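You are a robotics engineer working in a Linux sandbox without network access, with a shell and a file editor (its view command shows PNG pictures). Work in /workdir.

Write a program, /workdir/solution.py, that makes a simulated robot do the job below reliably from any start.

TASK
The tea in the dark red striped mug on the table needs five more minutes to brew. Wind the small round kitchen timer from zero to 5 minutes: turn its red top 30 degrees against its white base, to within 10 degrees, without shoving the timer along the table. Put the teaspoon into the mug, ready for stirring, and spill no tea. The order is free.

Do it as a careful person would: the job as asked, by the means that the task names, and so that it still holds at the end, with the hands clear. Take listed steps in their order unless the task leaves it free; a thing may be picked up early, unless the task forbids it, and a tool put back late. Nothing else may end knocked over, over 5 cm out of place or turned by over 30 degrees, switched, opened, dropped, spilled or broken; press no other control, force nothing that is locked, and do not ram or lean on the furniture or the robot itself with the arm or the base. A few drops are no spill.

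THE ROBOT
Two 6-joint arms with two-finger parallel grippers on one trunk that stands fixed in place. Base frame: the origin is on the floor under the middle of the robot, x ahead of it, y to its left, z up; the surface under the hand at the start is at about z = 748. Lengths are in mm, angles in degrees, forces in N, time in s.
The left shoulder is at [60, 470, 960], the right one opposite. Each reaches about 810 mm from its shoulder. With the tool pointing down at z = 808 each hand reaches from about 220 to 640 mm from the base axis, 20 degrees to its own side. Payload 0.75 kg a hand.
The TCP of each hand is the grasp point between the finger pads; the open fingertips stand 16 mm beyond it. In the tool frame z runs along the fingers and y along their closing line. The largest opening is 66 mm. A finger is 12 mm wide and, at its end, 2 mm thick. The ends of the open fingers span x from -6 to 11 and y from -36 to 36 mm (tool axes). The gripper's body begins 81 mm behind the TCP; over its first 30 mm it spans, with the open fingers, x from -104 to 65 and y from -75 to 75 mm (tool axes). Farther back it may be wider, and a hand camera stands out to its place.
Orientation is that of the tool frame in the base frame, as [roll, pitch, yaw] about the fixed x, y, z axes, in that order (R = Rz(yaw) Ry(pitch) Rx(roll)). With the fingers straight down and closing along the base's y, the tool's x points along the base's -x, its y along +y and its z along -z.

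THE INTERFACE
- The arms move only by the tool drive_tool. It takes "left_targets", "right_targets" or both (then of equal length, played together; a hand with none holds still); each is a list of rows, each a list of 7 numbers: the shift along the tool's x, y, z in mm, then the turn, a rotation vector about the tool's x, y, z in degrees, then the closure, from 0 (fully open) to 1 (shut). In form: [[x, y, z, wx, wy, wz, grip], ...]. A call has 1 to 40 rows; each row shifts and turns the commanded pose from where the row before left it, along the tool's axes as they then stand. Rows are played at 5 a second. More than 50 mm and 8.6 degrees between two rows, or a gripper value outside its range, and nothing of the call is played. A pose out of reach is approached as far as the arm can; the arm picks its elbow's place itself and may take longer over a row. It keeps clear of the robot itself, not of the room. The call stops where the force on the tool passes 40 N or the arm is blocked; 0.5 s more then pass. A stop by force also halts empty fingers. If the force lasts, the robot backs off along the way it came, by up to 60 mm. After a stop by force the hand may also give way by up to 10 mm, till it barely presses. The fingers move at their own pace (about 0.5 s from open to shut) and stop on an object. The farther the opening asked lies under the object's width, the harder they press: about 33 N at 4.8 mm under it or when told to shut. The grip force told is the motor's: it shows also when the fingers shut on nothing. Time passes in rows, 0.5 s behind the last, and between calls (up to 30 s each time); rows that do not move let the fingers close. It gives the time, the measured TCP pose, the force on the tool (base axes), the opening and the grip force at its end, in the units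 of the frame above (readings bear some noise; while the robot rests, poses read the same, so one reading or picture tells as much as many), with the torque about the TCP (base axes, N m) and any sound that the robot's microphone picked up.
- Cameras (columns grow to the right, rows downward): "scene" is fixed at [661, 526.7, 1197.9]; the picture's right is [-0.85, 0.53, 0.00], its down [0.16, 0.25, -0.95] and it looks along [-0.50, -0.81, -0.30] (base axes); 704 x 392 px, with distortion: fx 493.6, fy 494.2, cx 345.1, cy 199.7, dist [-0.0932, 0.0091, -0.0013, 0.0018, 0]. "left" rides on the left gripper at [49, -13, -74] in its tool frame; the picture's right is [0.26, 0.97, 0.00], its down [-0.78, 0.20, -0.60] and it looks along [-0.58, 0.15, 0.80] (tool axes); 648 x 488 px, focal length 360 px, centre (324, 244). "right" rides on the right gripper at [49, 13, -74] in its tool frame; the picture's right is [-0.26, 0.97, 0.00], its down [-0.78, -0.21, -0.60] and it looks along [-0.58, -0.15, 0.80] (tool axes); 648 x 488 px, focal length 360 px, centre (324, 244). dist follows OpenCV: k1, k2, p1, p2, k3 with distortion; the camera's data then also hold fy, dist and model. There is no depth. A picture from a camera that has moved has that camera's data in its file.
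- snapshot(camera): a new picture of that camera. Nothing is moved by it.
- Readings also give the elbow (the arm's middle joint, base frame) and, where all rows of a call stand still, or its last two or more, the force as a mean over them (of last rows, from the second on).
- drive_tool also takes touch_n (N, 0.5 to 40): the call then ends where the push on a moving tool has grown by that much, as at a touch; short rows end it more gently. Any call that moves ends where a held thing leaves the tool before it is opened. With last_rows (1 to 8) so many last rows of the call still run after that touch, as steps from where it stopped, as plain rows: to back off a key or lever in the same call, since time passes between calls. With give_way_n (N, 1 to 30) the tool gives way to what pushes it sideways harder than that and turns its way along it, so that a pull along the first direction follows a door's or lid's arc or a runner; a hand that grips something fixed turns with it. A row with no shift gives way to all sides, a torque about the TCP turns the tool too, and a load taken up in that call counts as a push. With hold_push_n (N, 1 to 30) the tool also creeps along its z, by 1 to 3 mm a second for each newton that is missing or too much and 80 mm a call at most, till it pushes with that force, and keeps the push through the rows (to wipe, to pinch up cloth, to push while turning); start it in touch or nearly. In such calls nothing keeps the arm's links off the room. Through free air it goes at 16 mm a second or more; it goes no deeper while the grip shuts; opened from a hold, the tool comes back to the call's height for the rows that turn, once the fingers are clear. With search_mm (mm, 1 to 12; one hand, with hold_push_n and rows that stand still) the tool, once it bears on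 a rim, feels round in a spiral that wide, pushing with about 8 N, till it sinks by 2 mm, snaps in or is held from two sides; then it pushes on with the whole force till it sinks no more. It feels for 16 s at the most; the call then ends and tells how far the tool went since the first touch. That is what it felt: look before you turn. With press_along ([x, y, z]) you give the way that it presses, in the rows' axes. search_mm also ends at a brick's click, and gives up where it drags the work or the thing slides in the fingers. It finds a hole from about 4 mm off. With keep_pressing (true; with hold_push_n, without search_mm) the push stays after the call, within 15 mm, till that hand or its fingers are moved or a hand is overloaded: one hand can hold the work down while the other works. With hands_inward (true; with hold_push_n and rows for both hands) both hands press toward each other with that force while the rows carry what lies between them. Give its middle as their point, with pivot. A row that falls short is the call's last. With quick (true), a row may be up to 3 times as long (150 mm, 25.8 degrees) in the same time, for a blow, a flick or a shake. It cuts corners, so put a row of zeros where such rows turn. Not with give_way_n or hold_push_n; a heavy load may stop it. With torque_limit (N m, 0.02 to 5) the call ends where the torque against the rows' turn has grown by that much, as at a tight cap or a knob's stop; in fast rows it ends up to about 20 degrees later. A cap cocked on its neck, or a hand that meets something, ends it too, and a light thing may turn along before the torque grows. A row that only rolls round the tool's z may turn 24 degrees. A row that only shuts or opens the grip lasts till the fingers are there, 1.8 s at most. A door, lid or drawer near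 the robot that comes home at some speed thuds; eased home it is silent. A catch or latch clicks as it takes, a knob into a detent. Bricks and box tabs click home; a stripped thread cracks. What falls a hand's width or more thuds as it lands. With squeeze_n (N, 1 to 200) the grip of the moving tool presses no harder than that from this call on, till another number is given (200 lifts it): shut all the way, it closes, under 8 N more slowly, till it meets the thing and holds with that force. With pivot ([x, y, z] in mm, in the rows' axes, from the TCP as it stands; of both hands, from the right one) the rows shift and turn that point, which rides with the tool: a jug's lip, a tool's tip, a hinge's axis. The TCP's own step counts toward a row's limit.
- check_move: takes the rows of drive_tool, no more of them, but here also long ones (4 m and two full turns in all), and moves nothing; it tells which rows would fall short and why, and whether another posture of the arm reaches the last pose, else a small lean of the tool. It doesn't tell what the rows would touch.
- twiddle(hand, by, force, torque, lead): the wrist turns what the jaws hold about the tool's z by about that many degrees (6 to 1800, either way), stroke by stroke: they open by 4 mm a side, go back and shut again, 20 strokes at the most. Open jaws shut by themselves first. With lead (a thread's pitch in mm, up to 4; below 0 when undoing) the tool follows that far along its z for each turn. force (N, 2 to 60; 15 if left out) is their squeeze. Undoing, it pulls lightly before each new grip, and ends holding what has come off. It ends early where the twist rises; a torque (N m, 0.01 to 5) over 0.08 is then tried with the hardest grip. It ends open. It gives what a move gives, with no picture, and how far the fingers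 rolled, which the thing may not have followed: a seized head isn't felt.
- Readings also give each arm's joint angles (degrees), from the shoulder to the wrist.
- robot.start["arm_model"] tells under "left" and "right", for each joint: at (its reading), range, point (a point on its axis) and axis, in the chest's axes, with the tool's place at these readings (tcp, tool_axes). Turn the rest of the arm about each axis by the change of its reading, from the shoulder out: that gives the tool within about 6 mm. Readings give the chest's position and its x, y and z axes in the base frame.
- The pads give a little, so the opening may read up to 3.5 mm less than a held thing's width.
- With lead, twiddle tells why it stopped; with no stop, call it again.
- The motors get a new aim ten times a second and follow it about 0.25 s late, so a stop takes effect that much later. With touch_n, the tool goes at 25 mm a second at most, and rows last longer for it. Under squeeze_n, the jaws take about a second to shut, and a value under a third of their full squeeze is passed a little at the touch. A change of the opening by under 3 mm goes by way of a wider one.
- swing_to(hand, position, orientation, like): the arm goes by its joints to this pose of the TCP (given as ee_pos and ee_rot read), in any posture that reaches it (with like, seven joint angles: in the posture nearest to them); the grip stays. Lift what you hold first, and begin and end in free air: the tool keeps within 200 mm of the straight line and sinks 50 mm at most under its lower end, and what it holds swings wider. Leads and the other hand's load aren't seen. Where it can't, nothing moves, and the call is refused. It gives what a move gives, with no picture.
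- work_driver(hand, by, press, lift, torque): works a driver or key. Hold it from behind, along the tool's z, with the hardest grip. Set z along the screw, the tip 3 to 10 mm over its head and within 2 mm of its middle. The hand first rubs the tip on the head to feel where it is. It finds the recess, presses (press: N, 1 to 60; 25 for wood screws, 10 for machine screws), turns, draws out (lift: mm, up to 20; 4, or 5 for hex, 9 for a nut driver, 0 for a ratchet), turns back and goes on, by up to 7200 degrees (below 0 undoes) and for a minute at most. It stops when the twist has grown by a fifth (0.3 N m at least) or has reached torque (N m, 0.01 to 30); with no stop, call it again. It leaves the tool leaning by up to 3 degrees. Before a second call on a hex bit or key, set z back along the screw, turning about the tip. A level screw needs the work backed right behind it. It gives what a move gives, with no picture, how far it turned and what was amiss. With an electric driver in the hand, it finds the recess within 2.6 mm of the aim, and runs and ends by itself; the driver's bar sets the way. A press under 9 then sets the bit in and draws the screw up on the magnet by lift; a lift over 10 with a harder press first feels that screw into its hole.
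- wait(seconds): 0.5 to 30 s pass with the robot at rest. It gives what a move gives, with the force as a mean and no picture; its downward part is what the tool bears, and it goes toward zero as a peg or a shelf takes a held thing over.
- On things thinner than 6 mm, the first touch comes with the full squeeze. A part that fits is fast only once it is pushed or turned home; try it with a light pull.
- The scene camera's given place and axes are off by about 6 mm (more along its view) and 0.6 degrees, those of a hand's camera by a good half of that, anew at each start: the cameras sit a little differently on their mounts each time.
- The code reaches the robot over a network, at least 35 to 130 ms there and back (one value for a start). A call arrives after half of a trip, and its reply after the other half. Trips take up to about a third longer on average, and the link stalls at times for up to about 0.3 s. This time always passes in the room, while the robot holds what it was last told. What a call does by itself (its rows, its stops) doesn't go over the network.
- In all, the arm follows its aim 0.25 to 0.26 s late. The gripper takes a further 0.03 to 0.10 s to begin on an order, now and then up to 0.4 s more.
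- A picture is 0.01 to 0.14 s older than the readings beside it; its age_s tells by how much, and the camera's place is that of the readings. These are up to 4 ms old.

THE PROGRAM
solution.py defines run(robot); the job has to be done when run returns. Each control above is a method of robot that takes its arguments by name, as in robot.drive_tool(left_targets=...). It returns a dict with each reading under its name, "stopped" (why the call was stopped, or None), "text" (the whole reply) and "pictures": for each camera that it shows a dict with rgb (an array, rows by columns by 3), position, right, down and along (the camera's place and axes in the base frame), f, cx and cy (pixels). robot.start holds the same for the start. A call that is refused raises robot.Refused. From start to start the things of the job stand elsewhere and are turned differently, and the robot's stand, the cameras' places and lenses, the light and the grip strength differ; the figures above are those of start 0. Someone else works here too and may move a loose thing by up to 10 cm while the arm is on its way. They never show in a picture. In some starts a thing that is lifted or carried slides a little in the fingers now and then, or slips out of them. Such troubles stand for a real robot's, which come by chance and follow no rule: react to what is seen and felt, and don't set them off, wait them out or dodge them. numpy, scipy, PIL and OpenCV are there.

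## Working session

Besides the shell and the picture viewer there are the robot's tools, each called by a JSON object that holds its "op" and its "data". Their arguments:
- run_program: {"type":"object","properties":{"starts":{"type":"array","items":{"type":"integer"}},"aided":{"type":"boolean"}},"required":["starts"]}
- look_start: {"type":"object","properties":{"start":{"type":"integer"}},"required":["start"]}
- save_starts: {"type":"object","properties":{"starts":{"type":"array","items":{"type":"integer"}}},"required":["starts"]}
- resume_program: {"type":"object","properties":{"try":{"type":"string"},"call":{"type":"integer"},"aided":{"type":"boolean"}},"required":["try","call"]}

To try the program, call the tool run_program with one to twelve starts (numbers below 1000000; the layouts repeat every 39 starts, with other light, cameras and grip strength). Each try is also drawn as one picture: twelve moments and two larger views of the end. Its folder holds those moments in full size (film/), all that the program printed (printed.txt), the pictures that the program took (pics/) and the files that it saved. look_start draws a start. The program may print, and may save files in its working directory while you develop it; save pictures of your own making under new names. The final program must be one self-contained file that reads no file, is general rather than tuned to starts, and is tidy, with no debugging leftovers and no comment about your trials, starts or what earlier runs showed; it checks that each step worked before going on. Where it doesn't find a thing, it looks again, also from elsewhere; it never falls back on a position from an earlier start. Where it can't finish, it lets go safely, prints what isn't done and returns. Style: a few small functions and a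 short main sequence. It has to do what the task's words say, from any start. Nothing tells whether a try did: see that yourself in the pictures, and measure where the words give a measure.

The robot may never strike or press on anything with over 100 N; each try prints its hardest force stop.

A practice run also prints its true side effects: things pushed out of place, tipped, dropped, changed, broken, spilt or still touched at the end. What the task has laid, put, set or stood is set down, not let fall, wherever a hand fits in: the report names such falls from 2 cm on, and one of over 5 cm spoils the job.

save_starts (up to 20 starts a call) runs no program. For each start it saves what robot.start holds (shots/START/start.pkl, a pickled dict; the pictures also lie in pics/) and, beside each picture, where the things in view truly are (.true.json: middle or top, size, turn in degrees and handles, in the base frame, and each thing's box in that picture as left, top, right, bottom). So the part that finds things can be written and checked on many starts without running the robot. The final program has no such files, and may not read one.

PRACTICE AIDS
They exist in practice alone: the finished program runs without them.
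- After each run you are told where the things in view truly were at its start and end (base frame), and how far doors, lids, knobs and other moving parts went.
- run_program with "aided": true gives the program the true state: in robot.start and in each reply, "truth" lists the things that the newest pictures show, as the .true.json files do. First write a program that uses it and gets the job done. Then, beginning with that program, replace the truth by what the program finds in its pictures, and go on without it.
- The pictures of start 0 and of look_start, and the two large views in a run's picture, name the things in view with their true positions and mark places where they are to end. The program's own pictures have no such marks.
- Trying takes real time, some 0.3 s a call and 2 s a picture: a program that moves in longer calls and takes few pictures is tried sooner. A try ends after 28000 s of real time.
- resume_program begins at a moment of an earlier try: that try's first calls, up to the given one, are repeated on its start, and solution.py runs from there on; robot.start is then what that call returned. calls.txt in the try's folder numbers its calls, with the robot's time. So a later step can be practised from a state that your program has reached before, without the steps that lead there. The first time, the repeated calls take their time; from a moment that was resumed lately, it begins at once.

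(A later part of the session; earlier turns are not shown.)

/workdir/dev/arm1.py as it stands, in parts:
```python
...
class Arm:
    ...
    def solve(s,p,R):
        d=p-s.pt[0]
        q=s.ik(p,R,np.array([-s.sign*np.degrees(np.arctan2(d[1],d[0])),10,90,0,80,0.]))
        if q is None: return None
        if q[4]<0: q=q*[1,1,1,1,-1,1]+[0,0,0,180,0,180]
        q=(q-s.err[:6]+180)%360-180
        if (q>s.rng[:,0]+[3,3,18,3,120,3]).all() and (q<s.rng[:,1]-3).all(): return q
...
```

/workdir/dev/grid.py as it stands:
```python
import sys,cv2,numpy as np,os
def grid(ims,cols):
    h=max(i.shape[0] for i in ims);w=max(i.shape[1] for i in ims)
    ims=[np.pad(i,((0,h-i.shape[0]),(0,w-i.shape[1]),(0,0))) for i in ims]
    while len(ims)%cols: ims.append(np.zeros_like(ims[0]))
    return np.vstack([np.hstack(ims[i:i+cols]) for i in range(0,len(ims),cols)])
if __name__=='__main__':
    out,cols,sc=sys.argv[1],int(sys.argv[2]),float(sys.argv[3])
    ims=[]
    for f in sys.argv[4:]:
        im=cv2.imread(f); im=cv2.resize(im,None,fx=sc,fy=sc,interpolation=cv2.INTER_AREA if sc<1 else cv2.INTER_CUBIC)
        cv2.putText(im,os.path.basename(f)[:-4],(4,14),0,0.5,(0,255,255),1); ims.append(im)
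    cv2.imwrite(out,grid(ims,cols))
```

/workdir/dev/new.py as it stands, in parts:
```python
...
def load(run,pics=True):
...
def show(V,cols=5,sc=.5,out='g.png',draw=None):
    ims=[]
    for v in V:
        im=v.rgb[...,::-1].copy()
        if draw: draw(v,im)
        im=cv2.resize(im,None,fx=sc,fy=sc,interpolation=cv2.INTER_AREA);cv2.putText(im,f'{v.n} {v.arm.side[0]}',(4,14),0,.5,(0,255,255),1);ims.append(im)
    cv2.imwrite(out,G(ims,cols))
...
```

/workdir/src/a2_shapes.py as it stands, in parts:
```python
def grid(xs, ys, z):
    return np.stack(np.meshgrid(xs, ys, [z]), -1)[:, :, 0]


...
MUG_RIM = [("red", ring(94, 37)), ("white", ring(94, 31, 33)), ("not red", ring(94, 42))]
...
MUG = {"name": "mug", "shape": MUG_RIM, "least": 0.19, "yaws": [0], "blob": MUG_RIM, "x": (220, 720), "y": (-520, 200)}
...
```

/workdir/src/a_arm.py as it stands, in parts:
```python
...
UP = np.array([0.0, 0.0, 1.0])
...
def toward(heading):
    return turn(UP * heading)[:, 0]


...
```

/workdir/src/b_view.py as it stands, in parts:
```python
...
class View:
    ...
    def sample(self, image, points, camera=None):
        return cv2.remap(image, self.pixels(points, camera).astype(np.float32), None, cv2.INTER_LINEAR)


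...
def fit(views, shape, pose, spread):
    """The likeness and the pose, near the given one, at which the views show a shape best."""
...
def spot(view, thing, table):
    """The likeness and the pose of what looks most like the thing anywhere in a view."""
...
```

```bash
cd /workdir && python3 - <<'EOF'
import json,glob,numpy as np
for s in range(5,20):
    T={}
    for f in glob.glob(f'shots/{s}/pics/*.true.json'):
        for t in json.load(open(f))['things']: T[t['name']]=t
    d=np.array(T['dial']['centre'][:2]);b=np.array(T.get('lid',T.get('orange juice bottle'))['centre'][:2]);L=np.array([60,470]);R=np.array([60,-470])
    S=L if d[1]>0 else R;u=(d-S)/np.linalg.norm(d-S);v=b-d
    bb=T.get('bread bin lid',T.get('bread bin'))
    print(s,d,'D',int(np.linalg.norm(d-L)),int(np.linalg.norm(d-R)),'bottle',b,'along/across',int(v@u),int(v[1]*u[0]-v[0]*u[1]),'bin',bb and bb['centre'])
EOF
cd dev; python3 -c "
from new import *
S,A,V,TR=load('011_start41',lambda n,v:n<16);show(V,6,.46)
T={}
for v in V:T.update(v.truth)
print([(k,t['centre'],t.get('size'),t.get('foot_top_z')) for k,t in T.items() if 'b' in k or 'sc' in k])"
```

```text
5 [394.  98.] D 499 658 bottle [300. 376.] along/across -269 115 bin [634.0, 250.0, 864.0]
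6 [387.  82.] D 507 641 bottle [350. 392.] along/across -260 171 bin [685.0, 250.0, 864.0]
7 [359. 156.] D 433 693 bottle [335. 380.] along/across -178 137 bin None
8 [513. -20.] D 667 638 bottle [300. 194.] along/across 0 301 bin [635.0, 200.0, 864.0]
9 [285. -36.] D 553 488 bottle [300. 323.] along/across 325 151 bin [635.0, 200.0, 864.0]
10 [300. 172.] D 382 685 bottle [287. 430.] along/across -209 151 bin [685.0, 250.0, 864.0]
11 [399. -43.] D 614 545 bottle [289. 330.] along/across 223 318 bin None
12 [496. 118.] D 560 732 bottle [350. 323.] along/across -242 67 bin None
13 [497. -41.] D 672 612 bottle [300. 246.] along/across 60 342 bin None
14 [326.   9.] D 532 547 bottle [350. 329.] along/across -265 180 bin [685.0, 250.0, 864.0]
15 [382. 122.] D 474 673 bottle [341. 430.] along/across -253 179 bin [635.0, 250.0, 864.0]
16 [444.  26.] D 587 627 bottle [300. 340.] along/across -331 96 bin [635.0, 200.0, 864.0]
17 [338. 130.] D 439 661 bottle [304. 430.] along/across -253 163 bin None
18 [528. 223.] D 529 836 bottle [328. 480.] along/across -296 133 bin None
19 [356.  46.] D 517 594 bottle [350. 326.] along/across -233 155 bin None
[('orange juice bottle', [300.0, 284.0, 847.0], [68.0, 68.0, 198.0], [748.0, 946.0]), ('bread bin lid', [635.0, 200.0, 864.0], None, None), ('bread bin', [701.0, 200.0, 840.0], [380.0, 262.0, 185.0], [748.0, 933.0]), ('kitchen scale tare button', [644.0, -175.0, 767.0], None, None), ('kitchen scale', [730.0, -120.0, 757.0], [170.0, 220.0, 18.0], [748.0, 766.0]), ('fruit bowl', [720.0, -340.0, 772.0], [239.0, 239.0, 47.0], [748.0, 795.0])]
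```

View /workdir/dev/g.png

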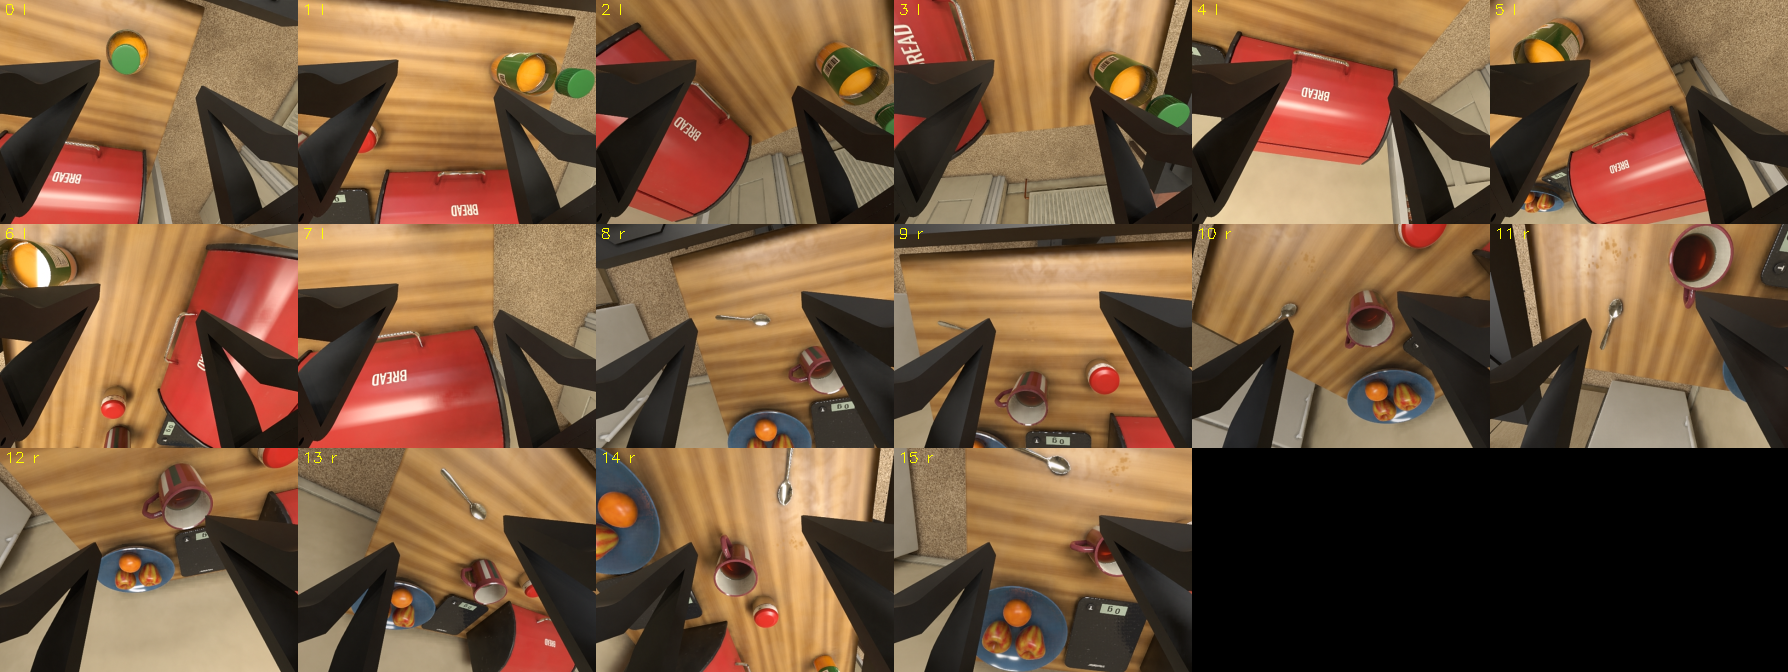

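```bash
cd /workdir/dev && cat > tm.py <<'EOF'
from new import *
ims=[]
for run,z in(('011_start39',747.5),('011_start41',749),('011_start42',748.5),('011_start43',746)):
    S,A,V,TR=load(run,lambda n,v:8<=n<=16)
    # triangulate the rim's centre from free-scale fits
    M=np.zeros((3,3));b=np.zeros(3);ok=[]
    for v in V:
        s,m=spot(v,MUG,z)
        if s<.2: continue
        s,m=fit([v],MUG_RIM,m,[2,2,6,0]);d=m[:3]+UP*94-v.place;ok.append((v,m,np.linalg.norm(d)));d/=np.linalg.norm(d);P=np.eye(3)-np.outer(d,d);M+=P;b+=P@v.place
    c=np.linalg.solve(M,b);print(run,c-UP*95,'scale',np.array([100*np.linalg.norm(c-v.place)/d for v,m,d in ok]))
    v,m,d=ok[-1];c=v.place+(m[:3]+UP*94-v.place)*(c[2]-v.place[2])/(m[2]+94-v.place[2])
    X=np.array([[c+r*toward(a) for a in range(0,360,1)] for r in np.arange(26,46,.25)])
    for k in('red','white'):print(k,(10*v.sample(v.maps[k],X).mean(1)[::4]).round().astype(int))
    ims.append(np.vstack([v.sample(v.rgb,grid(np.arange(-72,72,.4),np.arange(-72,72,.4),0)+c),v.sample(v.rgb,X)]+[np.repeat(255*v.sample(v.maps[k],X)[...,None],3,2).astype(np.uint8) for k in('red','white')])[...,::-1])
cv2.imwrite('g.png',G(ims,4))
EOF
python3 tm.py
```

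```text
011_start39 [ 415.5 -273.1  748.4] scale [102.1 102.7 102.3 102.6 105.6 106.3 106.3]
red [ 4  4  4  3  3  3  2  2  1  1  2  5 10 10 10  3  1  0  0  0]
white [5 5 5 6 6 6 7 7 7 7 8 4 0 0 0 0 0 0 0 0]
011_start41 [ 478.5 -172.7  744.4] scale [104.5 105.6 106.5 104.8 104.2 105.9 107. ]
red [ 3  3  3  3  3  3  3  3  3  3  3  5  8 10 10  7  2  1  1  1]
white [6 6 6 6 6 7 7 7 7 7 7 5 2 0 0 0 0 0 0 1]
011_start42 [ 524.1 -268.3  748.1] scale [101.7 102.5 101.9 102.5 103.6 103.5 103.9]
red [ 3  3  3  3  3  3  3  3  3  3  3  7 10 10  9  6  3  2  1  1]
white [6 6 6 6 6 7 7 7 7 7 7 3 0 0 0 0 0 0 0 0]
011_start43 [ 599.7 -182.   750.8] scale [ 95.1  95.6  98.6 105.5 104.1]
red [1 1 1 1 1 1 1 1 1 1 2 7 9 9 7 4 3 3 3 3]
white [7 7 7 7 7 7 7 7 7 7 7 3 1 1 1 1 0 0 0 0]
```

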